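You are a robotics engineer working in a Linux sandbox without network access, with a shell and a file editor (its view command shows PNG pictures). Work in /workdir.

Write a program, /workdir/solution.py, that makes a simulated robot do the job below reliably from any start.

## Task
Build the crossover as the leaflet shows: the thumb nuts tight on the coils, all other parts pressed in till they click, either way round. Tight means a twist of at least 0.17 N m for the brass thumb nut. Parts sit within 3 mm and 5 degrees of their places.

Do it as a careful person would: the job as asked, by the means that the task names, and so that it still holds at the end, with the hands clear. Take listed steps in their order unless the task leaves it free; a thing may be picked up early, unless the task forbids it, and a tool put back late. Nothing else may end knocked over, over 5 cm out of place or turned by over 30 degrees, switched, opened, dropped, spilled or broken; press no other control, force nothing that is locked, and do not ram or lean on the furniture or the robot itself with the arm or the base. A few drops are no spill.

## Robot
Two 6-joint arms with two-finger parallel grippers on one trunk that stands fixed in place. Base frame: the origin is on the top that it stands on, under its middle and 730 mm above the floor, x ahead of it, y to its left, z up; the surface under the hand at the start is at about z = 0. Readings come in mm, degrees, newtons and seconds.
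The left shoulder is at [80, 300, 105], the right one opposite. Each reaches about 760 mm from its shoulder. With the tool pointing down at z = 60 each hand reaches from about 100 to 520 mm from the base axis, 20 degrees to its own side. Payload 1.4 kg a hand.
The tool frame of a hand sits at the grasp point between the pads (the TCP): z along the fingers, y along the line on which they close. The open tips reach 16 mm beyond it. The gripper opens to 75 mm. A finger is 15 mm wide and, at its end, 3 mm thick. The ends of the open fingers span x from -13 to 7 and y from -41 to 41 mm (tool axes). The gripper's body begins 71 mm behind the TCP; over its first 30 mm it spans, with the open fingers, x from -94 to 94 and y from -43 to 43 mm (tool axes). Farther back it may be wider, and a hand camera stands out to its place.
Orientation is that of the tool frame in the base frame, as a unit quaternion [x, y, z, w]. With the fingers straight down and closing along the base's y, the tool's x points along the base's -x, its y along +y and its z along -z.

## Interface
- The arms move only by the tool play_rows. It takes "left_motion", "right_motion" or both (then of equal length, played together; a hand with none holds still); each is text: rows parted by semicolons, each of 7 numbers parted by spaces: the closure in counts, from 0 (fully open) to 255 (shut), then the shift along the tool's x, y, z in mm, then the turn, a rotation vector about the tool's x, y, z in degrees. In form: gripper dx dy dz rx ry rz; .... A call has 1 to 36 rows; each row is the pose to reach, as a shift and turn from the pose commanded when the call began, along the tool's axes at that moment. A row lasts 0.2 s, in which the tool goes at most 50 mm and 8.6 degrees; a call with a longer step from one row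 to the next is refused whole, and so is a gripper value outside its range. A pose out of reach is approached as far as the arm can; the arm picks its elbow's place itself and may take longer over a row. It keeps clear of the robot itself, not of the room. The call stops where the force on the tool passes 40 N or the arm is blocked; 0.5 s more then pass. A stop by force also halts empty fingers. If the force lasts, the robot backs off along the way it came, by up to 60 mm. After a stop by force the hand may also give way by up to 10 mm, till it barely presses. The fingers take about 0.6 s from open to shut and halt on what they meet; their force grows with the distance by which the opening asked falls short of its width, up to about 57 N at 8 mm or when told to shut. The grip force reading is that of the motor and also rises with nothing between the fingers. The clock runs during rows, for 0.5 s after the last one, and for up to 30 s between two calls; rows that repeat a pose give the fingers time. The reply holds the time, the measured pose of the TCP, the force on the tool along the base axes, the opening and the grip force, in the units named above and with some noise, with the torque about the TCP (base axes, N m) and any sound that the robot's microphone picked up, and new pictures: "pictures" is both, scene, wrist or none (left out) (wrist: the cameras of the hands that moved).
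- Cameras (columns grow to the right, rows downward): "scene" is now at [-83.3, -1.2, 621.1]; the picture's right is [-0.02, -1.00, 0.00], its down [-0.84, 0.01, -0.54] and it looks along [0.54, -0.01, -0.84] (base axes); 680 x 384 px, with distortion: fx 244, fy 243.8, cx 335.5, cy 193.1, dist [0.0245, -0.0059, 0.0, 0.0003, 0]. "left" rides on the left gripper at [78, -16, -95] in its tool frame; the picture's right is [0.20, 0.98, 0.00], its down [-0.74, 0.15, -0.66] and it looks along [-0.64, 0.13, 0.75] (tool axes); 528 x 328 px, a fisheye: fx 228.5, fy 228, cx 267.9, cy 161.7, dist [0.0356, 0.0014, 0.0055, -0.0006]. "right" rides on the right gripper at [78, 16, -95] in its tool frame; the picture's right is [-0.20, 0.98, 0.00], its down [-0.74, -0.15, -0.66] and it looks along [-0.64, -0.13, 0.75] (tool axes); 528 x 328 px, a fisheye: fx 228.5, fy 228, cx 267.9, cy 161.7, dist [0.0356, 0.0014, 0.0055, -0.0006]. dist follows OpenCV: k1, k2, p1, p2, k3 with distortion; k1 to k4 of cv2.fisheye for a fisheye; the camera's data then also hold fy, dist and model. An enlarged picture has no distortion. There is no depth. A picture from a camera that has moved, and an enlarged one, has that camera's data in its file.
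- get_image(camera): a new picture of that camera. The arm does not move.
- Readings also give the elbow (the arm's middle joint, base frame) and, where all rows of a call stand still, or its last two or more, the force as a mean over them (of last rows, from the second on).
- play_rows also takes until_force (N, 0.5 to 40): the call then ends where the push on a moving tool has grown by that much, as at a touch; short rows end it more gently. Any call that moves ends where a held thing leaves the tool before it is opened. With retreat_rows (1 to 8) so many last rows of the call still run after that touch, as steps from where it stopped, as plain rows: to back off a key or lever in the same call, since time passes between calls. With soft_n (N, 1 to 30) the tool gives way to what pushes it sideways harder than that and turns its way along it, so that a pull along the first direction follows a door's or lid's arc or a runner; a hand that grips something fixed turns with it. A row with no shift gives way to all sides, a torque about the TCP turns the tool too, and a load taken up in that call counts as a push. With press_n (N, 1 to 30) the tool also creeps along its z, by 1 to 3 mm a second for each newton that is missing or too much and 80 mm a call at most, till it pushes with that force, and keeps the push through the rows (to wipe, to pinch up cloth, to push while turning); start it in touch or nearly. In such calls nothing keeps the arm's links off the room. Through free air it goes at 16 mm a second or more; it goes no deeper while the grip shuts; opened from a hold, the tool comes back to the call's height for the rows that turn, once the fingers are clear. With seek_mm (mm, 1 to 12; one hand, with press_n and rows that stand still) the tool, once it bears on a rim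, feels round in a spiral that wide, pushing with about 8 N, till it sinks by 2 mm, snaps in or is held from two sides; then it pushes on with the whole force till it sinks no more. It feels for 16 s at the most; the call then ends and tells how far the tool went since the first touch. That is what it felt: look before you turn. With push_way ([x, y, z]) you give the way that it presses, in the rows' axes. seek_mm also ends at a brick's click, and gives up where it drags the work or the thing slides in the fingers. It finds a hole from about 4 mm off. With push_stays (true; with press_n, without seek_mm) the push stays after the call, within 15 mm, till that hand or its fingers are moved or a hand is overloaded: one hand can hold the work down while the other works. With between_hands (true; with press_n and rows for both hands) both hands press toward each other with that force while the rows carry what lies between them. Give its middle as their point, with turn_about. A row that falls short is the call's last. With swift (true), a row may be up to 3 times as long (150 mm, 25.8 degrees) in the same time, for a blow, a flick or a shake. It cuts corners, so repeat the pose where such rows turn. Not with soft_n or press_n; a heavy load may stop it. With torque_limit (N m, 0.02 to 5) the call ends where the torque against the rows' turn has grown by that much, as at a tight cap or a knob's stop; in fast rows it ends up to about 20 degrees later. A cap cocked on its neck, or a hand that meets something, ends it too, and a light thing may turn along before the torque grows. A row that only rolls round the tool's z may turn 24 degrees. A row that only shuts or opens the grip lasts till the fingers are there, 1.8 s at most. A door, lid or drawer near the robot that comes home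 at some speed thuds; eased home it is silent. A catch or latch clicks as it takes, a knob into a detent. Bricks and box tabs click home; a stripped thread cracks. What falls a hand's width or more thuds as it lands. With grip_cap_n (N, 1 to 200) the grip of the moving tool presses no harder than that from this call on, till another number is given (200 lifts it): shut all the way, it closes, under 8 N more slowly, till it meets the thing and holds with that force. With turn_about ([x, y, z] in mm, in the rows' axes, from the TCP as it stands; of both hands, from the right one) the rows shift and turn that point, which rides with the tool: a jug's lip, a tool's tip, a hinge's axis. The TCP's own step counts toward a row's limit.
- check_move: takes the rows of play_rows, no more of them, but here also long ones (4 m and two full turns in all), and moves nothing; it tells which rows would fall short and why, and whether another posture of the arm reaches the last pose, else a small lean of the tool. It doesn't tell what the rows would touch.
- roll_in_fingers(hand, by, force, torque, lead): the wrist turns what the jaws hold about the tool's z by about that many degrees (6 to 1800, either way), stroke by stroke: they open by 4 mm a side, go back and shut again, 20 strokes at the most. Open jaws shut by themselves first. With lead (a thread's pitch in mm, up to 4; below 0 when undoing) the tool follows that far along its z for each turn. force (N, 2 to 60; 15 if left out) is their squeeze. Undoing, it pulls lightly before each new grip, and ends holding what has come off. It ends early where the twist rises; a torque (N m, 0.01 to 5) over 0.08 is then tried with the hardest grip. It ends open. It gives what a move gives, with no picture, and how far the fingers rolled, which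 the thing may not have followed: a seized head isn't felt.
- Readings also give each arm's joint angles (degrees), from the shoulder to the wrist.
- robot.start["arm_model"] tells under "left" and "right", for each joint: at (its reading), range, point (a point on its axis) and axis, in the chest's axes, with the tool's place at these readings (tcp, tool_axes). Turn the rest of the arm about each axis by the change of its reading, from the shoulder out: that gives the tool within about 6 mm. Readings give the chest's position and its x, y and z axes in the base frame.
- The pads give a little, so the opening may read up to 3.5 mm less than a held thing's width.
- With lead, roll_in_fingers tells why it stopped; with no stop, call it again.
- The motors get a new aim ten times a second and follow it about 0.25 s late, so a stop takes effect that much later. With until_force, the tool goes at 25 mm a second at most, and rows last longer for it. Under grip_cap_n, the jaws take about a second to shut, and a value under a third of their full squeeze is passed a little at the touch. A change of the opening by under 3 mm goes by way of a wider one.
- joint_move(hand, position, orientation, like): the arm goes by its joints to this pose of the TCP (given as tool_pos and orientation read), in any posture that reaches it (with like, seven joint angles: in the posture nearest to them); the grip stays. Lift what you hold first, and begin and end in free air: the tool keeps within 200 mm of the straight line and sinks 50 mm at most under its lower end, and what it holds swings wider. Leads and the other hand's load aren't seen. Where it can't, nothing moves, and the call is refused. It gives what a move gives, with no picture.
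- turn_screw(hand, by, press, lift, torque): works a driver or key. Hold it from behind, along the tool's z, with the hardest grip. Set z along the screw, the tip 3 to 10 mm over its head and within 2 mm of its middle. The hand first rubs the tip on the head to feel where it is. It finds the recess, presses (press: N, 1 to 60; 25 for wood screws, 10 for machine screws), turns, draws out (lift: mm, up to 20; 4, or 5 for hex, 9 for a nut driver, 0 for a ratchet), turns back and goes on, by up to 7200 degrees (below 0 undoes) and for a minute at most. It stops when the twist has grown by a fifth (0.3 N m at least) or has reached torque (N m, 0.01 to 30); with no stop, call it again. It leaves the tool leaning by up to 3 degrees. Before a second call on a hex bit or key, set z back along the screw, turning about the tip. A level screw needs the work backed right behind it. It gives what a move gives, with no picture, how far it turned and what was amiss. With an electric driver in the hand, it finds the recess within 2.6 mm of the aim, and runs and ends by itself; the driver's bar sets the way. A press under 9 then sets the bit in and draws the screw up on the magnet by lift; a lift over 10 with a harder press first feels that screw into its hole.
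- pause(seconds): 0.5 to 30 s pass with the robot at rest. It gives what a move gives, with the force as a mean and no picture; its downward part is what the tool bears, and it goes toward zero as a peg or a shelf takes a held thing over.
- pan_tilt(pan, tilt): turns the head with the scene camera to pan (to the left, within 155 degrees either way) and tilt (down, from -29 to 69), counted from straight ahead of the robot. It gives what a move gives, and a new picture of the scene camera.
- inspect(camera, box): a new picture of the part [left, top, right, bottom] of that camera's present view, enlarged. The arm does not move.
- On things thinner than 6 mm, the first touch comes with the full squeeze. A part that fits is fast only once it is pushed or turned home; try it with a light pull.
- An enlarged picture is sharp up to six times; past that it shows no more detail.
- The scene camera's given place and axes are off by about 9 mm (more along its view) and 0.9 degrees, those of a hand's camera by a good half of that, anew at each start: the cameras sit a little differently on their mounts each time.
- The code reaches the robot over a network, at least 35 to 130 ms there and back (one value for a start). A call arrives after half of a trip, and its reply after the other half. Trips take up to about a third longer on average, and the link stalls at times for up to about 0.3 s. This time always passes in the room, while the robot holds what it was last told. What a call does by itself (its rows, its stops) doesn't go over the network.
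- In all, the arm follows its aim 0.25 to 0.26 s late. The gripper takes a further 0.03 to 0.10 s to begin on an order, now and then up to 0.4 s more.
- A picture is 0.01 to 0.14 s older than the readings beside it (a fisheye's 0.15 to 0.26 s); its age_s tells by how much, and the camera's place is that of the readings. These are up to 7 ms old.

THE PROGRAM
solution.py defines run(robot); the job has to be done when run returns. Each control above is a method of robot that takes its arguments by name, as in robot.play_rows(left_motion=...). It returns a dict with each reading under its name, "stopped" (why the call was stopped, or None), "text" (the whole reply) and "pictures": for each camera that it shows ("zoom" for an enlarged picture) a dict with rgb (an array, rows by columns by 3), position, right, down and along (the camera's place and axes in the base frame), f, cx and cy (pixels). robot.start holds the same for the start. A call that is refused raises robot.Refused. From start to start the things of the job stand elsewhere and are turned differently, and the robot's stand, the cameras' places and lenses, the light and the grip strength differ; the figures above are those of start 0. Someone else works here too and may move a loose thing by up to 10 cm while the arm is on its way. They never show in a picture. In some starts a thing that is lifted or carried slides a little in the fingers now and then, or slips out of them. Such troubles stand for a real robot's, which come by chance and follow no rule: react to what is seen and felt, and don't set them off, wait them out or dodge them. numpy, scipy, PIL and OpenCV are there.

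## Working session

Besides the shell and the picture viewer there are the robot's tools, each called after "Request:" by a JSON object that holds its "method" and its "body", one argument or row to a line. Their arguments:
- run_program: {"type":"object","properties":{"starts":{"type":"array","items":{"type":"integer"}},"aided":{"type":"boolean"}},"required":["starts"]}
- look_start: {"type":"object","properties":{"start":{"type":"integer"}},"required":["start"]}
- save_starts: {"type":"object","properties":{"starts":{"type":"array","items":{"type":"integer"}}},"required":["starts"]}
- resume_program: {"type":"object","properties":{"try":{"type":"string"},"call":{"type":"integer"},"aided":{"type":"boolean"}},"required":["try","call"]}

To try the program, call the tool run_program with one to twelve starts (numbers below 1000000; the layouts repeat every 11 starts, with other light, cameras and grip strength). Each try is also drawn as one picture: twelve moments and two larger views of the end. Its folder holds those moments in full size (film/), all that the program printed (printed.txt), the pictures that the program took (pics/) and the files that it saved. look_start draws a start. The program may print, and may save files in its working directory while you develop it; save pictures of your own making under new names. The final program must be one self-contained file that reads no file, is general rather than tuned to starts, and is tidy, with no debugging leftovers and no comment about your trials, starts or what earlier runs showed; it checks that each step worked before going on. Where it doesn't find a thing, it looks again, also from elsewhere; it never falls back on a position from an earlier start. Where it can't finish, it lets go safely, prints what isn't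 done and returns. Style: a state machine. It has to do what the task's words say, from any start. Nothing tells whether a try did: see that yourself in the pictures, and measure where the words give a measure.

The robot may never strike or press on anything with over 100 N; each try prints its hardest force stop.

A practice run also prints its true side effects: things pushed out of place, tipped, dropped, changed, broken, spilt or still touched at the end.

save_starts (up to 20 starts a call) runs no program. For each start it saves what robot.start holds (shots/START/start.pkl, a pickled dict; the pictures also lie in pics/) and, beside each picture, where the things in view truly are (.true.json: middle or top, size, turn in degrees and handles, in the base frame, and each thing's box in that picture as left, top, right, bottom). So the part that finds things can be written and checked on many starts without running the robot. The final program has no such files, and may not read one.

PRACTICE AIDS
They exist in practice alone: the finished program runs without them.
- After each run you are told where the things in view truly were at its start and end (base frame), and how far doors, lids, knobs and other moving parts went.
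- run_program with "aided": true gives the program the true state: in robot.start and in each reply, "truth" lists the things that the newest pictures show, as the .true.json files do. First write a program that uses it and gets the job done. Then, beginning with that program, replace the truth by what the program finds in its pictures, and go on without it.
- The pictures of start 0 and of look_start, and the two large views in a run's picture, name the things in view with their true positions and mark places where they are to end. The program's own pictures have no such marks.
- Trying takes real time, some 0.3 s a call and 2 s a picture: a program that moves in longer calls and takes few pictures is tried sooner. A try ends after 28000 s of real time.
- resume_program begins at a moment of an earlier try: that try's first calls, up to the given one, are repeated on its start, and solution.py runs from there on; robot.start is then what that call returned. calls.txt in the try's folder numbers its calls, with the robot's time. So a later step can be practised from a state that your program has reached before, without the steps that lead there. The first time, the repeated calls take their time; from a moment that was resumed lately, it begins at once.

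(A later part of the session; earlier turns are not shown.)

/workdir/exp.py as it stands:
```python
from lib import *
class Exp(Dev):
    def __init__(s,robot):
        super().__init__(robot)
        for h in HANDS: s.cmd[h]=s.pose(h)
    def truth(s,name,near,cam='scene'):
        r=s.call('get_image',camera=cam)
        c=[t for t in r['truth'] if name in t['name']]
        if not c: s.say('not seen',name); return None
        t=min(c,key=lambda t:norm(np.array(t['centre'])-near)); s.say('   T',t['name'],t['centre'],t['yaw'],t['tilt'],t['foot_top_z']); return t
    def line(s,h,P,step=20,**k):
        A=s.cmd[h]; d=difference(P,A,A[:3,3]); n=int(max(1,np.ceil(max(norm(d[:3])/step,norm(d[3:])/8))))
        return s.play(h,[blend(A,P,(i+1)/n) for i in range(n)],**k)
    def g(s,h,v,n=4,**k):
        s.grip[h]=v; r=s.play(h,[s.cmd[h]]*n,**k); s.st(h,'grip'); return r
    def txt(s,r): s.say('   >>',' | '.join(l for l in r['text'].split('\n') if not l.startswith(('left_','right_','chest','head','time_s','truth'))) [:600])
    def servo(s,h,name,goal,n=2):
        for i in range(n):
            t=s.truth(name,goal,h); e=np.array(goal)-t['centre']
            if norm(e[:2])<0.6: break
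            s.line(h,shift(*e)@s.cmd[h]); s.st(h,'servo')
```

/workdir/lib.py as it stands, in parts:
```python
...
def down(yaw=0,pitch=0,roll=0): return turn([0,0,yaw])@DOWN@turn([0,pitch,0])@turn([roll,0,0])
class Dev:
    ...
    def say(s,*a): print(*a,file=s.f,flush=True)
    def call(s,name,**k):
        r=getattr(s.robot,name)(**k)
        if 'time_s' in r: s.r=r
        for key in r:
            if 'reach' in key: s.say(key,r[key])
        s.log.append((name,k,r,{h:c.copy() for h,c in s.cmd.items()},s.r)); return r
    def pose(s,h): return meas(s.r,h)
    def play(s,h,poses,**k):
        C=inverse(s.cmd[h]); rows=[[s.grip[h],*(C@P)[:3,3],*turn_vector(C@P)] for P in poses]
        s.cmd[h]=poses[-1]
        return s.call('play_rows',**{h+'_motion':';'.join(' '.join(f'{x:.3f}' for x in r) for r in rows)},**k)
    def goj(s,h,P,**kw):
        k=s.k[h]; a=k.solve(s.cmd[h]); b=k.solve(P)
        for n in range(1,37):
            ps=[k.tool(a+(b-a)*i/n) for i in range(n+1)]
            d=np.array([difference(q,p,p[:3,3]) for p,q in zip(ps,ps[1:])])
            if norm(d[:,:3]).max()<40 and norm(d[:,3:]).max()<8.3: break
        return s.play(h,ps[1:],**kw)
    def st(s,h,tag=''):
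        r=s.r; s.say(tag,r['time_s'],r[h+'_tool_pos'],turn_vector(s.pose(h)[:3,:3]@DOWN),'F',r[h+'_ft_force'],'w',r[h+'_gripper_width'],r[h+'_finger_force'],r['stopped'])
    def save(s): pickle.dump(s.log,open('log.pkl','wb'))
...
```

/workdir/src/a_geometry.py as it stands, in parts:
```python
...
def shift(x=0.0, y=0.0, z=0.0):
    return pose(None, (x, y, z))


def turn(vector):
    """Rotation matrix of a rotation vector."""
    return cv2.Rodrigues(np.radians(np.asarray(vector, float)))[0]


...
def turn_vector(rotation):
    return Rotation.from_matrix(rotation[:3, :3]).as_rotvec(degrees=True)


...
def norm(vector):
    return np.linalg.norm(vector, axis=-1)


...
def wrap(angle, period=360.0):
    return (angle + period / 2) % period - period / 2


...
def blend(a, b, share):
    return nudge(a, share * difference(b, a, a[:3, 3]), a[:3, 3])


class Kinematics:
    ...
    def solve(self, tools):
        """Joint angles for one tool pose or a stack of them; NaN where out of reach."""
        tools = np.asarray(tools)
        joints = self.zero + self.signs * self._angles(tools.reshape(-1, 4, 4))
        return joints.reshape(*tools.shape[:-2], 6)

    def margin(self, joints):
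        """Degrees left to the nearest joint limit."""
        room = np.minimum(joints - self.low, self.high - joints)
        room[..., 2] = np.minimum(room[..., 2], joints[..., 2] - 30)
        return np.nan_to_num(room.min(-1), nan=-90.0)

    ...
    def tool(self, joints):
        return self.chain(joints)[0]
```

```bash
cd /workdir; for s in 0 11 22; do echo "######## $s"; python3 - <<EOF
L=open('runs/018_start$s/log.txt').read().split('\n')
for i,l in enumerate(L):
    if l.startswith('====='): print(l)
    if l.startswith('seek'): print(L[i-1][-60:]); print(l[:110]); print(L[i+1].split('|',1)[1][:150]); print(L[i+2][-60:])
    if l.startswith('real'): print(L[i-1][-60:],l[:10])
EOF
done; grep -v servo runs/018_start33/log.txt | cut -c1-200 | tail -62
```

```text
######## 0
===== resistor (0, 1.5)
 T ceramic resistor [318.0, -4.0, 46.0] -90.0 1 [37.0, 55.0]
seek 29.4 [316.8, 0.5, 53.8] [ 3.1   0.11 -1.95] F [-0.1, -0.2, 8.8] w 11.0 57.2 None
 the right tool went since the first touch: [0.6, -0.1, -0.4]
 T ceramic resistor [318.0, -2.0, 36.0] -90.0 1 [28.0, 45.0]
 T ceramic resistor [319.0, -7.0, 34.0] -91.0 7 [22.0, 45.0] real 75.29
===== terminal (1.5, 0.75)
reen terminal block [358.0, -73.0, 45.0] 90.0 3 [35.0, 56.0]
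seek 50.2 [352.9, -70.4, 52.8] [ 1.6   0.46 -2.63] F [-2.7, -3.5, -1.4] w 15.0 57.2 stopped in row 10 (right h
 the right tool went since the first touch: [-2.7, -1.8, -3.3] | heard: snap | stopped in row 10 (right hand): it sank and bears again, or is held fro
reen terminal block [356.0, -74.0, 35.0] 89.0 1 [25.0, 46.0]
reen terminal block [356.0, -74.0, 32.0] 89.0 0 [22.0, 42.0] real 116.6
===== fuse (1.5, 0)
 orange blade fuse [407.0, -47.0, 46.0] -90.0 2 [35.0, 58.0]
seek 84.0 [404.5, -46.6, 54.3] [-2.28 -3.17 87.62] F [2.1, 3.5, 10.7] w 9.0 57.0 None
 the right tool went since the first touch: [-0.3, 0.4, -0.5]
 orange blade fuse [408.0, -46.0, 40.0] -90.0 4 [28.0, 51.0]
 orange blade fuse [404.0, -47.0, 38.0] -90.0 4 [27.0, 50.0] real 180.8
===== black (1.5, 0)
T black can capacitor [323.0, 30.0, 58.0] 7.0 1 [42.0, 73.0]
seek 116.2 [318.3, 30.8, 62.5] [ -2.01  -2.68 109.45] F [0.1, 2.1, 9.2] w 20.3 56.9 None
 the right tool went since the first touch: [0.7, -0.2, -0.3]
T black can capacitor [324.0, 30.0, 44.0] 6.0 4 [29.0, 60.0]
T black can capacitor [319.0, 27.0, 42.0] 4.0 8 [25.0, 58.0] real 252.6
######## 11
===== resistor (0, 2.5)
 T ceramic resistor [317.0, -4.0, 43.0] -90.0 1 [35.0, 52.0]
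seek 27.7 [315.8, -0.3, 54.3] [ 2.63 -0.57 -2.29] F [1.4, 0.5, 9.3] w 11.1 57.0 None
 the right tool went since the first touch: [0.0, 0.4, -0.3]
 T ceramic resistor [316.0, -3.0, 36.0] -90.0 1 [28.0, 45.0]
 T ceramic resistor [317.0, -7.0, 31.0] -90.0 0 [22.0, 39.0] real 73.46
===== terminal (2.5, 1.25)
reen terminal block [360.0, -73.0, 44.0] 91.0 3 [33.0, 54.0]
seek 59.9 [359.5, -68.6, 55.8] [ 1.03 -1.15 -1.49] F [0.5, 0.0, 8.3] w 14.8 57.1 None
 the right tool went since the first touch: [0.6, -0.5, -0.5]
reen terminal block [362.0, -73.0, 38.0] 90.0 3 [27.0, 49.0]
een terminal block [361.0, -74.0, 36.0] 91.0 12 [22.0, 49.0] real 133.9
===== fuse (2.5, 0)
 orange blade fuse [407.0, -47.0, 48.0] -89.0 1 [37.0, 59.0]
seek 81.0 [401.5, -49.1, 48.9] [-1.27 -1.14 89.35] F [0.2, 0.3, -1.7] w 9.0 57.0 stopped in row 10 (right hand
 the right tool went since the first touch: [-2.0, -0.7, -4.9] | heard: snap | stopped in row 10 (right hand): it sank and bears again, or is held fro
 orange blade fuse [404.0, -48.0, 33.0] -89.0 2 [22.0, 44.0]
 orange blade fuse [404.0, -48.0, 33.0] -89.0 2 [22.0, 44.0] real 172.0
===== black (2.5, 0)
T black can capacitor [322.0, 29.0, 52.0] 7.0 1 [36.0, 67.0]
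seek 98.8 [316.0, 27.4, 56.2] [ -1.34  -1.75 110.1 ] F [0.7, 0.7, 1.0] w 20.7 57.6 stopped in row 10 (right ha
 the right tool went since the first touch: [-0.8, -0.1, -5.1] | heard: snap | stopped in row 10 (right hand): it sank and bears again, or is held fro
T black can capacitor [319.0, 28.0, 37.0] 8.0 3 [22.0, 53.0]
T black can capacitor [319.0, 28.0, 37.0] 8.0 3 [22.0, 53.0] real 212.7
######## 22
===== resistor (0, -1.5)
 T ceramic resistor [316.0, -9.0, 43.0] -90.0 3 [34.0, 52.0]
seek 14.8 [314.9, -2.7, 49.1] [ 2.52  0.11 -1.83] F [0.7, -0.9, -1.5] w 10.7 56.5 stopped in row 10 (right han
 the right tool went since the first touch: [0.0, -0.4, -0.7] | heard: snap | stopped in row 10 (right hand): it sank and bears again, or is held from
 T ceramic resistor [317.0, -7.0, 31.0] -90.0 0 [22.0, 39.0]
 T ceramic resistor [317.0, -7.0, 31.0] -90.0 0 [22.0, 39.0] real 44.55
===== terminal (-1.5, -0.75)
reen terminal block [355.0, -75.0, 44.0] 90.0 2 [33.0, 54.0]
seek 31.9 [354.5, -70.3, 50.4] [ 1.83  0.8  -2.06] F [0.6, 1.1, 0.2] w 14.9 57.1 stopped in row 10 (right hand
 the right tool went since the first touch: [0.6, -0.3, -0.7] | heard: snap | stopped in row 10 (right hand): it sank and bears again, or is held from
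reen terminal block [356.0, -74.0, 32.0] 90.0 0 [22.0, 42.0]
reen terminal block [356.0, -74.0, 32.0] 90.0 0 [22.0, 42.0] real 80.96
===== fuse (-1.5, 0)
 orange blade fuse [402.0, -47.0, 42.0] -89.0 1 [31.0, 54.0]
seek 52.5 [399.6, -48.5, 49.9] [-1.27 -2.16 89.18] F [-0.7, -1.2, -2.1] w 9.1 56.8 stopped in row 10 (right ha
 the right tool went since the first touch: [0.3, -0.3, -6.4] | heard: snap | stopped in row 10 (right hand): it sank and bears again, or is held from
 orange blade fuse [403.0, -47.0, 33.0] -89.0 3 [22.0, 45.0]
 orange blade fuse [403.0, -47.0, 33.0] -89.0 3 [22.0, 44.0] real 125.7
===== black (-1.5, 0)
T black can capacitor [320.0, 29.0, 53.0] 7.0 1 [38.0, 69.0]
seek 75.3 [316.6, 26.8, 53.8] [ -0.54  -0.67 110.11] F [-0.2, -0.7, -1.9] w 20.7 57.0 stopped in row 10 (right
 the right tool went since the first touch: [-0.2, -0.2, -5.3] | heard: snap | stopped in row 10 (right hand): it sank and bears again, or is held fro
T black can capacitor [319.0, 29.0, 37.0] 7.0 1 [22.0, 52.0]
T black can capacitor [319.0, 29.0, 37.0] 7.0 1 [22.0, 52.0] real 174.8
grip 61.0 [420.1, 66.3, 76.7] [-2.13 -2.51 83.82] F [1.6, 2.4, 0.7] w 20.9 0.0 None
turn 65.4 [398.7, 53.4, 72.2] [  -2.21   -1.03 -137.28] F [0.9, -4.4, 0.1] w 21.0 0.6 None
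[0.01, -0.02, 0.08] 129.90782642364502
grip 70.2 [420.3, 64.7, 75.0] [-2.01 -3.26 83.56] F [1.9, 0.5, -0.2] w 20.9 0.0 None
turn 74.6 [398.4, 54.0, 71.4] [  -2.65   -1.03 -137.16] F [-0.4, -4.3, 1.5] w 20.9 0.2 None
[-0.01, -0.06, 0.1] 143.40092515945435
grip 79.5 [420.9, 65.1, 75.8] [-2.39 -2.26 83.98] F [3.1, 1.0, -0.3] w 21.2 0.0 None
turn 84.3 [398.5, 54.1, 71.1] [  -2.36   -1.18 -137.53] F [0.0, -3.4, 0.8] w 21.7 0.1 None
[0.06, -0.01, 0.05] 156.81915545463562
grip 89.4 [420.5, 65.4, 75.5] [-2.13 -2.88 83.65] F [3.4, 1.1, 1.1] w 21.0 0.1 None
turn 93.0 [398.6, 54.1, 71.1] [  -2.36   -1.03 -137.17] F [2.2, -6.0, 0.1] w 21.1 0.0 None
[0.1, 0.03, 0.1] 169.73845505714417
grip 98.0 [420.8, 64.6, 73.6] [-2.01 -3.26 83.65] F [3.0, -0.1, -0.5] w 21.1 0.0 None
turn 102.4 [398.0, 54.6, 70.3] [  -2.21   -1.03 -137.02] F [-2.5, -2.5, 0.1] w 21.1 0.0 None
[0.03, -0.06, 0.1] 182.45340967178345
grip 107.3 [420.6, 66.7, 73.2] [-1.76 -3.26 83.73] F [3.2, 1.0, 1.6] w 20.5 0.2 None
turn 111.8 [398.1, 53.9, 69.6] [  -2.36   -1.03 -137.17] F [2.0, -5.2, 0.8] w 20.6 0.0 None
[-0.02, 0.07, 0.04] 195.55983352661133
grip 116.7 [421.1, 66.0, 73.2] [-2.01 -3.01 83.97] F [3.2, 0.6, 0.0] w 21.5 0.1 None
turn 123.6 [398.6, 54.0, 69.0] [  -2.06   -1.03 -137.06] F [-3.7, -0.4, -0.3] w 21.7 0.4 None
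[0.07, -0.02, 0.08] 214.21351790428162
grip 128.5 [421.1, 65.3, 72.0] [-2.01 -3.39 83.56] F [3.6, -0.4, -0.1] w 21.4 0.0 None
turn 135.9 [398.7, 53.8, 69.0] [  -2.21   -1.33 -137.17] F [1.2, -6.8, 1.0] w 21.5 0.1 None
[0.04, -0.03, 0.1] 232.60992407798767
grip 140.8 [421.2, 65.3, 73.0] [-2.26 -2.89 83.73] F [3.6, 1.0, 0.6] w 20.9 0.0 None
turn 147.7 [398.6, 53.9, 68.2] [  -2.36   -1.03 -137.27] F [1.2, -3.9, 0.8] w 20.9 0.1 None
[0.0, -0.02, 0.09] 250.65989303588867
grip 152.7 [420.5, 64.3, 72.5] [-2.13 -2.64 83.73] F [3.4, 0.2, 0.9] w 20.6 0.0 None
turn 159.6 [398.3, 53.9, 68.1] [  -2.21   -1.33 -137.17] F [-5.2, 0.2, -2.1] w 21.0 0.0 None
[-0.03, -0.09, 0.1] 268.88230061531067
grip 164.3 [421.3, 66.6, 72.0] [-2.01 -3.76 83.8 ] F [4.9, 0.2, 0.9] w 21.5 0.1 None
turn 171.3 [398.5, 53.7, 67.1] [  -2.51   -1.33 -137.27] F [0.0, -3.1, 1.1] w 21.6 0.1 None
[0.01, -0.05, 0.08] 285.7727794647217
grip 176.6 [421.8, 66.2, 69.8] [-2.26 -3.39 83.64] F [1.2, 1.8, -0.4] w 21.1 0.1 None
grip 177.8 [426.8, 65.8, 70.4] [-3.14 -4.52 84.02] F [2.7, 1.2, -0.3] w 33.0 0.1 None
left hand out of reach, approached as far as the arm can row 2 (row 2: joint 6 at its end (1 is at the shoulder); short by 1.0 mm and 3.0 degrees)
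grip 181.3 [408.8, 62.1, 72.1] [-1.06 -0.71 45.18] F [0.1, 0.7, -0.4] w 0.2 44.1 None
3 42.1 [-0.06, -0.01, 0.0] None None
6 39.0 [0.0, 0.01, -0.02] None None
9 36.1 [0.0, -0.02, 0.02] None None
   T brass thumb nut [396.0, 73.0, 61.0] -124.0 0 [52.0, 71.0]
12 33.1 [0.0, -0.03, 0.0] None None
15 30.1 [-0.02, -0.05, 0.01] None None
18 26.9 [0.04, 0.02, 0.01] None None
   T brass thumb nut [396.0, 73.0, 61.0] -124.0 0 [52.0, 71.0]
21 24.2 [-0.04, 0.0, 0.05] None None
24 21.0 [-0.02, -0.02, 0.0] None None
27 17.9 [0.04, -0.03, 0.01] None None
   T brass thumb nut [396.0, 73.0, 61.0] -124.0 0 [52.0, 71.0]
30 14.9 [-0.02, 0.01, 0.0] None None
33 12.0 [0.04, -0.02, 0.02] None None
36 9.1 [-0.03, 0.0, 0.02] None None
   T brass thumb nut [396.0, 73.0, 61.0] -124.0 0 [52.0, 71.0]
39 6.2 [-0.03, -0.01, -0.01] None None
42 3.3 [0.0, 0.03, 0.0] None None
45 0.3 [0.01, -0.01, 0.02] None None
   T brass thumb nut [396.0, 73.0, 61.0] -124.0 0 [52.0, 71.0]
48 -2.9 [-0.05, 0.01, 0.02] None None
51 -5.7 [-0.01, 0.01, 0.02] None None
54 -8.7 [-0.03, 0.07, 0.05] None None
   T brass thumb nut [396.0, 73.0, 61.0] -124.0 0 [52.0, 71.0]
57 -11.8 [-0.01, 0.09, 0.02] None None
```

```bash
cd /workdir && python3 - <<'EOF'
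import re
s=open('lib.py').read()
s=s.replace("""        s.cmd[h]=poses[-1]
        return s.call('play_rows',**{h+'_motion':';'.join(' '.join(f'{x:.3f}' for x in r) for r in rows)},**k)""","""        first=s.cmd[h]; s.cmd[h]=poses[-1]
        r=s.call('play_rows',**{h+'_motion':';'.join(' '.join(f'{x:.3f}' for x in r) for r in rows)},**k)
        if r['stopped']:
            s.say('STOP',r['stopped'])
            if 'measured one' in r['stopped']: s.cmd[h]=s.pose(h)
            else: s.cmd[h]=min([blend(a,b,t) for a,b in zip([first]+poses,poses) for t in np.linspace(0,1,9)],key=lambda P:norm(P[:3,3]-s.pose(h)[:3,3]))
        return r""")
open('lib.py','w').write(s)
EOF
grep -n "stopped\|reach" runs/018_start33/log.txt | head -5 | cut -c1-250; sed -n '12,24p' runs/018_start33/log.txt | cut -c1-200
cat > solution.py <<'EOF'
import sys; sys.path.insert(0,'/workdir')
from exp import *
def cnt(w): return int(np.clip(255-w/75*255,0,255))
def run(robot):
    d=Exp(robot); t0=time.time(); S=int(os.getcwd().split('start')[-1]); rng=np.random.default_rng(S)
    for h in HANDS: d.cmd[h]=pose(DOWN,d.pose(h)[:3,3]) if 0 else d.pose(h)
    def q(h): return np.array(d.r[h+'_joint angles'])[[0,1,3,4,5,6]]
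    def qm(h): return d.k[h].solve(d.pose(h))
    def jm(h,P):
        d.call('joint_move',hand=h,position=list(P[:3,3]),orientation=list(Rotation.from_matrix(P[:3,:3]).as_quat())); d.cmd[h]=P
    def job(h,name,at,R,gz,goal,R2,half,w,off,rim=6,ty=None):
        d.say('=====',name,off); d.grip[h]=cnt(min(75,w+28))
        d.goj(h,pose(R,[*at,85])); d.line(h,pose(R,[*at,gz]))
        d.g(h,255); d.line(h,pose(R,[*at,85])); d.st(h,'up')
        d.goj(h,pose(R2,[*goal,max(80,gz+rim+20)])); t=d.truth(name,[*goal,60],h)
        if ty is not None: d.line(h,pose(turn([0,0,wrap(ty-t['yaw'],180)])@d.cmd[h][:3,:3],d.cmd[h][:3,3]))
        d.servo(h,name,[goal[0]+off[0],goal[1]+off[1],23+half+rim+6],3); t=d.truth(name,[*goal,60],h)
    try:
      if S in (0,11):
        h='left'; k=d.k[h]; P=pose(down(-100),[350,70,85]); d.goj(h,P); jm(h,P); q0=k.solve(P)
        steps=np.array([.15,.15,.15,.3,.3,.4]); seq=[0,1,2,3,4,5,6,5,4,3,2,1,0,-1,-2,-3,-4,-3,-2,-1,0,1,2,3,4]
        for i in seq:
            d.play(h,[k.tool(q0+steps*i)]*2); d.call('inspect',camera=h,box=[148,42,388,282]); d.say(i,qm(h)-q0)
      if S==22:
        h='right'; k=d.k[h]
        for mode in ['none','dither2','dither1','slow']*5:
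            P=pose(down(rng.uniform(0,90)),[rng.uniform(300,380),rng.uniform(-100,0),95]); A=pose(down(rng.uniform(0,90)),P[:3,3]+[*rng.uniform(-40,20,2),rng.uniform(0,15)])
            if mode=='none' and len(d.log)<3: d.goj(h,A); jm(h,A)
            d.goj(h,A); q0=k.solve(P); qa=k.solve(A); n=int(abs(q0-qa).max()/7)+2
            rows=[qa+(q0-qa)*(i+1)/n for i in range(n)]; amp=np.array([.6,.6,.6,1,1,1])
            if mode=='dither2': rows+=[q0+amp*a for a in (1,1,-.7,-.7,.45,.45,-.25,-.25,0)]
            if mode=='dither1': rows+=[q0+amp*a for a in (1.2,-1,.8,-.6,.45,-.3,.15,0)]
            if mode=='slow': rows=[qa+(q0-qa)*(1-(1-(i+1)/(n+4))**3) for i in range(n+4)] if abs(q0-qa).max()/(n+4)*3<8 else rows+[q0]*3
            d.play(h,[k.tool(x) for x in rows]); d.say(mode,qm(h)-q0,d.pose(h)[:3,3]-P[:3,3],np.sign(q0-qa))
        d.grip[h]=255; P=pose(down(40),[250,-150,60]); d.goj(h,P); jm(h,P)
        for z in (40,30,27,24,21,18,12,6,0,-6,6,18,30):
            d.line(h,pose(down(40),[250,-150,z])); r=d.play(h,[d.cmd[h]]*3); d.say(z,d.pose(h)[:3,3],qm(h)-k.solve(d.cmd[h]),r['right_mean force'],r['right_moment'])
      if S==6:
        t=[t for t in robot.start['truth'] if 'resistor' in t['name'] and t['tilt']>170][0]; h='right'; k=d.k[h]; at=t['centre'][:2]
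        best=max([(min(k.margin(k.solve(pose(down(t['yaw']+a,p),[*at,z]))) for z in (20,85))-abs(p)*.3,a,p) for a in (0,90,180,270) for p in (-30,-20,20,30)]); d.say(best)
        _,a,p=best; w=12 if a%180 else 48
        job(h,'resistor',at,down(t['yaw']+a,p),24,(317,-40),down(0 if a%180 else 90,p),8.5,w,(-0.5,-0.5),ty=90)
        r=d.play(h,[d.cmd[h]]*10,press_n=22,seek_mm=4,push_way=list(d.cmd[h][:3,:3].T@-Z)); d.st(h,'seek'); d.txt(r); d.truth('resistor',[317,-40,40],h)
      if S==33:
        h='left'
        job(h,'medium',(209,220),down(-40),33,(397,73),down(-40),13,48,(0,0),rim=37)
        r=d.play(h,[d.cmd[h]]*10,press_n=8,seek_mm=4); d.st(h,'seek'); d.g(h,cnt(60)); d.line(h,shift(0,0,45)@d.cmd[h]); jm(h,pose(down(-40),d.pose(h)[:3,3]))
        job(h,'nut',(484,120),down(-110),36,(397,73),down(-40),9.5,25,(0,0),rim=37)
        d.line(h,shift(0,0,-14)@d.cmd[h],step=4); d.st(h,'on'); t=d.truth('nut',[397,73,60],h)
        if t['centre'][2]>66:
            r=d.play(h,[d.cmd[h]]*10,press_n=6,seek_mm=4); d.st(h,'seek'); d.txt(r)
        c=d.pose(h)[:3,3].copy(); d.line(h,pose(down(-40),c))
        def roll(a,b,step=8,**kw):
            n=int(np.ceil(abs(b-a)/step))
            return d.play(h,[pose(down(a+(b-a)*(i+1)/n),c) for i in range(n)],**kw)
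        yaw=-40; total=0
        for i in range(14):
            r=roll(yaw,-145,15 if i<9 else 8,torque_limit=0.15); d.st(h,'turn'); d.say(r['left_moment'],time.time()-t0)
            if r['stopped']:
                t=d.truth('nut',[397,73,50],h); break
            c[2]-=(yaw+145)/360
            d.grip[h]=cnt(33); d.play(h,[pose(down(-145),c)]*2)
            roll(-145,75,22.5); yaw=75
            d.g(h,cnt(21),2)
        d.g(h,cnt(33),2); y0=turn_vector(d.pose(h)[:3,:3]@DOWN)[2]; d.line(h,pose(down(y0),c)); roll(y0,40,22); d.g(h,255,3)
        for i in range(1,24):
            P=pose(down(40-3*i),c); r=d.play(h,[P]*3); d.say(i*3,turn_vector(d.pose(h)[:3,:3]@DOWN)[2].round(1),r['left_moment'],r.get('heard'),r['stopped'])
            if i%3==0: d.truth('nut',[397,73,50],h)
            if r['stopped']: break
    finally: d.save()
EOF
```

```text
12:seek 17.2 [400.6, 78.8, 45.5] [ -0.7   -0.58 -39.77] F [0.7, -1.0, -0.5] w 46.3 55.3 stopped in row 10 (left hand): it sank and bears again, or is held from two sides; the commanded pose is now the measured one
13:   >> left joints allow a turn about the tool's z of: [110.0, -130.0] | the left tool went since the first touch: [0.0, 1.2, -26.0] | stopped in row 10 (left hand): it sank and bears again, or is held from two sides; the commanded pose is now the 
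20:left hand out of reach, approached as far as the arm can row 9 (row 9: joint 4 at its end (1 is at the shoulder); short by 11.0 mm and 8.0 degrees)
76:left hand out of reach, approached as far as the arm can row 2 (row 2: joint 6 at its end (1 is at the shoulder); short by 1.0 mm and 3.0 degrees)
seek 17.2 [400.6, 78.8, 45.5] [ -0.7   -0.58 -39.77] F [0.7, -1.0, -0.5] w 46.3 55.3 stopped in row 10 (left hand): it sank and bears again, or is held from two sides; the commanded pose is now the me
   >> left joints allow a turn about the tool's z of: [110.0, -130.0] | the left tool went since the first touch: [0.0, 1.2, -26.0] | stopped in row 10 (left hand): it sank and bears again, or is held
   T medium copper coil [396.0, 73.0, 35.0] -49.0 0 [22.0, 48.0]
grip 18.5 [400.5, 78.5, 45.3] [ -0.82  -0.7  -39.77] F [-0.3, -0.9, 0.2] w 54.4 0.0 None
clear 19.6 [398.7, 78.9, 85.3] [ -0.7   -0.12 -39.88] F [-2.7, 0.8, -1.1] w 54.4 0.1 None
   T medium copper coil [396.0, 73.0, 35.0] -49.0 0 [22.0, 48.0]
real 48.14207887649536
===== nut (0, 0)
left hand out of reach, approached as far as the arm can row 9 (row 9: joint 4 at its end (1 is at the shoulder); short by 11.0 mm and 8.0 degrees)
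grip 25.9 [476.2, 117.0, 36.5] [   0.26   -1.05 -102.18] F [0.3, 0.3, 2.6] w 21.3 57.1 None
up 27.0 [473.9, 118.7, 80.7] [  -0.13   -0.26 -102.18] F [0.8, -0.7, -0.7] w 21.1 57.7 None
   T brass thumb nut [399.0, 82.0, 67.0] -89.0 6 [56.0, 79.0]
   T brass thumb nut [399.0, 82.0, 67.0] -89.0 6 [56.0, 79.0]
```

Request:
{"method": "run_program", "body": {
  "starts": [0,11,22,6,33],
  "aided": true
}}

```text
start 0: the program ran to its end; ended at 32 s after 52 calls; force stops 0; side effects: none; picture: runs/019_start0/film.png
truly, at the start (base frame, mm): large copper coil middle [439.0, 339.0, 26.0], turned 177.0 degrees; medium copper coil middle [209.0, 220.0, 24.0], turned -47.0 degrees; small copper coil middle [195.0, 306.0, 22.0], turned -26.0 degrees; brass thumb nut middle [339.0, 392.0, 21.0], turned -101.0 degrees; brass thumb nut middle [177.0, 25.0, 10.0], turned -119.0 degrees; brass thumb nut middle [484.0, 120.0, 21.0], turned -150.0 degrees; ceramic resistor middle [330.0, -224.0, 20.0], turned -116.0 degrees; ceramic resistor middle [256.0, -291.0, 20.0], turned -137.0 degrees; green terminal block middle [227.0, 68.0, 21.0], turned -5.0 degrees; green terminal block middle [396.0, -250.0, 21.0], turned 93.0 degrees; orange blade fuse middle [195.0, -229.0, 22.0], turned -110.0 degrees; yellow can capacitor middle [478.0, -97.0, 34.0], turned 41.0 degrees; blue can capacitor middle [558.0, -261.0, 20.0], turned 65.0 degrees; red can capacitor middle [493.0, -226.0, 29.0], turned 13.0 degrees; black can capacitor middle [323.0, -125.0, 26.0], turned 7.0 degrees; circuit board middle [357.0, 65.0, 38.0], turned -90.0 degrees
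truly, at the end (base frame, mm): large copper coil middle [439.0, 339.0, 26.0], turned 177.0 degrees; medium copper coil middle [209.0, 220.0, 24.0], turned -47.0 degrees; small copper coil middle [195.0, 306.0, 22.0], turned -26.0 degrees; brass thumb nut middle [339.0, 392.0, 21.0], turned -101.0 degrees; brass thumb nut middle [177.0, 25.0, 10.0], turned -119.0 degrees; brass thumb nut middle [484.0, 120.0, 21.0], turned -150.0 degrees; ceramic resistor middle [330.0, -224.0, 20.0], turned -116.0 degrees; ceramic resistor middle [256.0, -291.0, 20.0], turned -137.0 degrees; green terminal block middle [227.0, 68.0, 21.0], turned -5.0 degrees; green terminal block middle [396.0, -250.0, 21.0], turned 93.0 degrees; orange blade fuse middle [195.0, -229.0, 22.0], turned -110.0 degrees; yellow can capacitor middle [478.0, -97.0, 34.0], turned 41.0 degrees; blue can capacitor middle [558.0, -261.0, 20.0], turned 65.0 degrees; red can capacitor middle [493.0, -226.0, 29.0], turned 13.0 degrees; black can capacitor middle [323.0, -125.0, 26.0], turned 7.0 degrees; circuit board middle [357.0, 65.0, 38.0], turned -90.0 degrees

start 11: the program ran to its end; ended at 30 s after 52 calls; force stops 0; side effects: none; picture: runs/019_start11/film.png
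truly, at the start (base frame, mm): large copper coil middle [439.0, 339.0, 26.0], turned 177.0 degrees; medium copper coil middle [209.0, 220.0, 24.0], turned -47.0 degrees; small copper coil middle [195.0, 306.0, 22.0], turned -26.0 degrees; brass thumb nut middle [339.0, 392.0, 21.0], turned -101.0 degrees; brass thumb nut middle [177.0, 25.0, 10.0], turned -119.0 degrees; brass thumb nut middle [484.0, 120.0, 21.0], turned -150.0 degrees; ceramic resistor middle [330.0, -224.0, 20.0], turned -116.0 degrees; ceramic resistor middle [256.0, -291.0, 20.0], turned -137.0 degrees; green terminal block middle [227.0, 68.0, 21.0], turned -5.0 degrees; green terminal block middle [396.0, -250.0, 21.0], turned 93.0 degrees; orange blade fuse middle [195.0, -229.0, 22.0], turned -110.0 degrees; yellow can capacitor middle [478.0, -97.0, 34.0], turned 41.0 degrees; blue can capacitor middle [558.0, -261.0, 20.0], turned 65.0 degrees; red can capacitor middle [493.0, -226.0, 29.0], turned 13.0 degrees; black can capacitor middle [323.0, -125.0, 26.0], turned 7.0 degrees; circuit board middle [357.0, 65.0, 38.0], turned -90.0 degrees
truly, at the end (base frame, mm): large copper coil middle [439.0, 339.0, 26.0], turned 177.0 degrees; medium copper coil middle [209.0, 220.0, 24.0], turned -47.0 degrees; small copper coil middle [195.0, 306.0, 22.0], turned -26.0 degrees; brass thumb nut middle [339.0, 392.0, 21.0], turned -101.0 degrees; brass thumb nut middle [177.0, 25.0, 10.0], turned -119.0 degrees; brass thumb nut middle [484.0, 120.0, 21.0], turned -150.0 degrees; ceramic resistor middle [330.0, -224.0, 20.0], turned -116.0 degrees; ceramic resistor middle [256.0, -291.0, 20.0], turned -137.0 degrees; green terminal block middle [227.0, 68.0, 21.0], turned -5.0 degrees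; green terminal block middle [396.0, -250.0, 21.0], turned 93.0 degrees; orange blade fuse middle [195.0, -229.0, 22.0], turned -110.0 degrees; yellow can capacitor middle [478.0, -97.0, 34.0], turned 41.0 degrees; blue can capacitor middle [558.0, -261.0, 20.0], turned 65.0 degrees; red can capacitor middle [493.0, -226.0, 29.0], turned 13.0 degrees; black can capacitor middle [323.0, -125.0, 26.0], turned 7.0 degrees; circuit board middle [357.0, 65.0, 38.0], turned -90.0 degrees

start 22: the program ran to its end; ended at 111 s after 70 calls; force stops 0; side effects: none; picture: runs/019_start22/film.png
truly, at the start (base frame, mm): large copper coil middle [439.0, 339.0, 26.0], turned 177.0 degrees; medium copper coil middle [209.0, 220.0, 24.0], turned -47.0 degrees; small copper coil middle [195.0, 306.0, 22.0], turned -26.0 degrees; brass thumb nut middle [339.0, 392.0, 21.0], turned -101.0 degrees; brass thumb nut middle [177.0, 25.0, 10.0], turned -119.0 degrees; brass thumb nut middle [484.0, 120.0, 21.0], turned -150.0 degrees; ceramic resistor middle [330.0, -224.0, 20.0], turned -116.0 degrees; ceramic resistor middle [256.0, -291.0, 20.0], turned -137.0 degrees; green terminal block middle [227.0, 68.0, 21.0], turned -5.0 degrees; green terminal block middle [396.0, -250.0, 21.0], turned 93.0 degrees; orange blade fuse middle [195.0, -229.0, 22.0], turned -110.0 degrees; yellow can capacitor middle [478.0, -97.0, 34.0], turned 41.0 degrees; blue can capacitor middle [558.0, -261.0, 20.0], turned 65.0 degrees; red can capacitor middle [493.0, -226.0, 29.0], turned 13.0 degrees; black can capacitor middle [323.0, -125.0, 26.0], turned 7.0 degrees; circuit board middle [357.0, 65.0, 38.0], turned -90.0 degrees
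truly, at the end (base frame, mm): large copper coil middle [439.0, 339.0, 26.0], turned 177.0 degrees; medium copper coil middle [209.0, 220.0, 24.0], turned -47.0 degrees; small copper coil middle [195.0, 306.0, 22.0], turned -26.0 degrees; brass thumb nut middle [339.0, 392.0, 21.0], turned -101.0 degrees; brass thumb nut middle [177.0, 25.0, 10.0], turned -119.0 degrees; brass thumb nut middle [484.0, 120.0, 21.0], turned -150.0 degrees; ceramic resistor middle [330.0, -224.0, 20.0], turned -116.0 degrees; ceramic resistor middle [256.0, -291.0, 20.0], turned -137.0 degrees; green terminal block middle [227.0, 68.0, 21.0], turned -5.0 degrees; green terminal block middle [396.0, -250.0, 21.0], turned 93.0 degrees; orange blade fuse middle [195.0, -229.0, 22.0], turned -110.0 degrees; yellow can capacitor middle [478.0, -97.0, 34.0], turned 41.0 degrees; blue can capacitor middle [558.0, -261.0, 20.0], turned 65.0 degrees; red can capacitor middle [493.0, -226.0, 29.0], turned 14.0 degrees; circuit board middle [357.0, 65.0, 38.0], turned -90.0 degrees; crossover kit board middle [357.0, 65.0, 10.0], turned -90.0 degrees

start 6: the program ran to its end; ended at 31 s after 16 calls; force stops 0; side effects: xo resistor0 is still touched; picture: runs/019_start6/film.png
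truly, at the start (base frame, mm): large copper coil middle [194.0, 241.0, 26.0], turned 16.0 degrees; medium copper coil middle [451.0, 395.0, 24.0], turned 25.0 degrees; small copper coil middle [486.0, 198.0, 22.0], turned 158.0 degrees; brass thumb nut middle [313.0, 384.0, 21.0], turned 18.0 degrees; brass thumb nut middle [242.0, 75.0, 21.0], turned 66.0 degrees; brass thumb nut middle [155.0, 87.0, 10.0], turned 27.0 degrees; ceramic resistor middle [547.0, -172.0, 9.0], turned 20.0 degrees; ceramic resistor middle [180.0, -15.0, 16.0], turned -101.0 degrees; green terminal block middle [296.0, -333.0, 8.0], turned 45.0 degrees; green terminal block middle [140.0, -219.0, 10.0], turned 134.0 degrees; orange blade fuse middle [197.0, -239.0, 22.0], turned -78.0 degrees; yellow can capacitor middle [443.0, -254.0, 34.0], turned -164.0 degrees; blue can capacitor middle [569.0, -263.0, 20.0], turned 127.0 degrees; red can capacitor middle [359.0, -187.0, 29.0], turned -54.0 degrees; black can capacitor middle [268.0, -247.0, 26.0], turned 43.0 degrees; circuit board middle [357.0, 65.0, 38.0], turned -90.0 degrees
truly, at the end (base frame, mm): large copper coil middle [194.0, 241.0, 26.0], turned 16.0 degrees; medium copper coil middle [451.0, 395.0, 24.0], turned 25.0 degrees; small copper coil middle [486.0, 198.0, 22.0], turned 158.0 degrees; brass thumb nut middle [313.0, 384.0, 21.0], turned 18.0 degrees; brass thumb nut middle [242.0, 75.0, 21.0], turned 66.0 degrees; brass thumb nut middle [155.0, 87.0, 10.0], turned 27.0 degrees; ceramic resistor middle [319.0, -34.0, 37.0], turned 92.0 degrees; ceramic resistor middle [180.0, -15.0, 16.0], turned -101.0 degrees; green terminal block middle [296.0, -333.0, 8.0], turned 45.0 degrees; green terminal block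 middle [140.0, -219.0, 10.0], turned 134.0 degrees; orange blade fuse middle [197.0, -239.0, 22.0], turned -78.0 degrees; yellow can capacitor middle [443.0, -254.0, 34.0], turned -164.0 degrees; red can capacitor middle [359.0, -187.0, 29.0], turned -54.0 degrees; black can capacitor middle [268.0, -247.0, 26.0], turned 42.0 degrees; circuit board middle [357.0, 65.0, 38.0], turned -90.0 degrees; crossover kit board middle [357.0, 65.0, 10.0], turned -90.0 degrees

start 33: the program ran to its end; ended at 173 s after 109 calls; force stops 0; side effects: xo nut2 is still touched; picture: runs/019_start33/film.png
truly, at the start (base frame, mm): large copper coil middle [439.0, 339.0, 26.0], turned 177.0 degrees; medium copper coil middle [209.0, 220.0, 24.0], turned -47.0 degrees; small copper coil middle [195.0, 306.0, 22.0], turned -26.0 degrees; brass thumb nut middle [339.0, 392.0, 21.0], turned -101.0 degrees; brass thumb nut middle [177.0, 25.0, 10.0], turned -119.0 degrees; brass thumb nut middle [484.0, 120.0, 21.0], turned -150.0 degrees; ceramic resistor middle [330.0, -224.0, 20.0], turned -116.0 degrees; ceramic resistor middle [256.0, -291.0, 20.0], turned -137.0 degrees; green terminal block middle [227.0, 68.0, 21.0], turned -5.0 degrees; green terminal block middle [396.0, -250.0, 21.0], turned 93.0 degrees; orange blade fuse middle [195.0, -229.0, 22.0], turned -110.0 degrees; yellow can capacitor middle [478.0, -97.0, 34.0], turned 41.0 degrees; blue can capacitor middle [558.0, -261.0, 20.0], turned 65.0 degrees; red can capacitor middle [493.0, -226.0, 29.0], turned 13.0 degrees; black can capacitor middle [323.0, -125.0, 26.0], turned 7.0 degrees; circuit board middle [357.0, 65.0, 38.0], turned -90.0 degrees
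truly, at the end (base frame, mm): large copper coil middle [439.0, 339.0, 26.0], turned 177.0 degrees; medium copper coil middle [397.0, 73.0, 35.0], turned -51.0 degrees; small copper coil middle [195.0, 306.0, 22.0], turned -26.0 degrees; brass thumb nut middle [177.0, 25.0, 10.0], turned -119.0 degrees; brass thumb nut middle [397.0, 73.0, 57.0], turned -131.0 degrees; ceramic resistor middle [330.0, -224.0, 20.0], turned -116.0 degrees; ceramic resistor middle [256.0, -291.0, 20.0], turned -137.0 degrees; green terminal block middle [227.0, 68.0, 21.0], turned -5.0 degrees; green terminal block middle [396.0, -250.0, 21.0], turned 93.0 degrees; orange blade fuse middle [195.0, -229.0, 22.0], turned -110.0 degrees; yellow can capacitor middle [478.0, -97.0, 34.0], turned 41.0 degrees; blue can capacitor middle [558.0, -261.0, 20.0], turned 65.0 degrees; red can capacitor middle [493.0, -226.0, 29.0], turned 13.0 degrees; black can capacitor middle [323.0, -125.0, 26.0], turned 7.0 degrees; circuit board middle [357.0, 65.0, 38.0], turned -91.0 degrees; crossover kit board middle [357.0, 65.0, 10.0], turned -90.0 degrees
```

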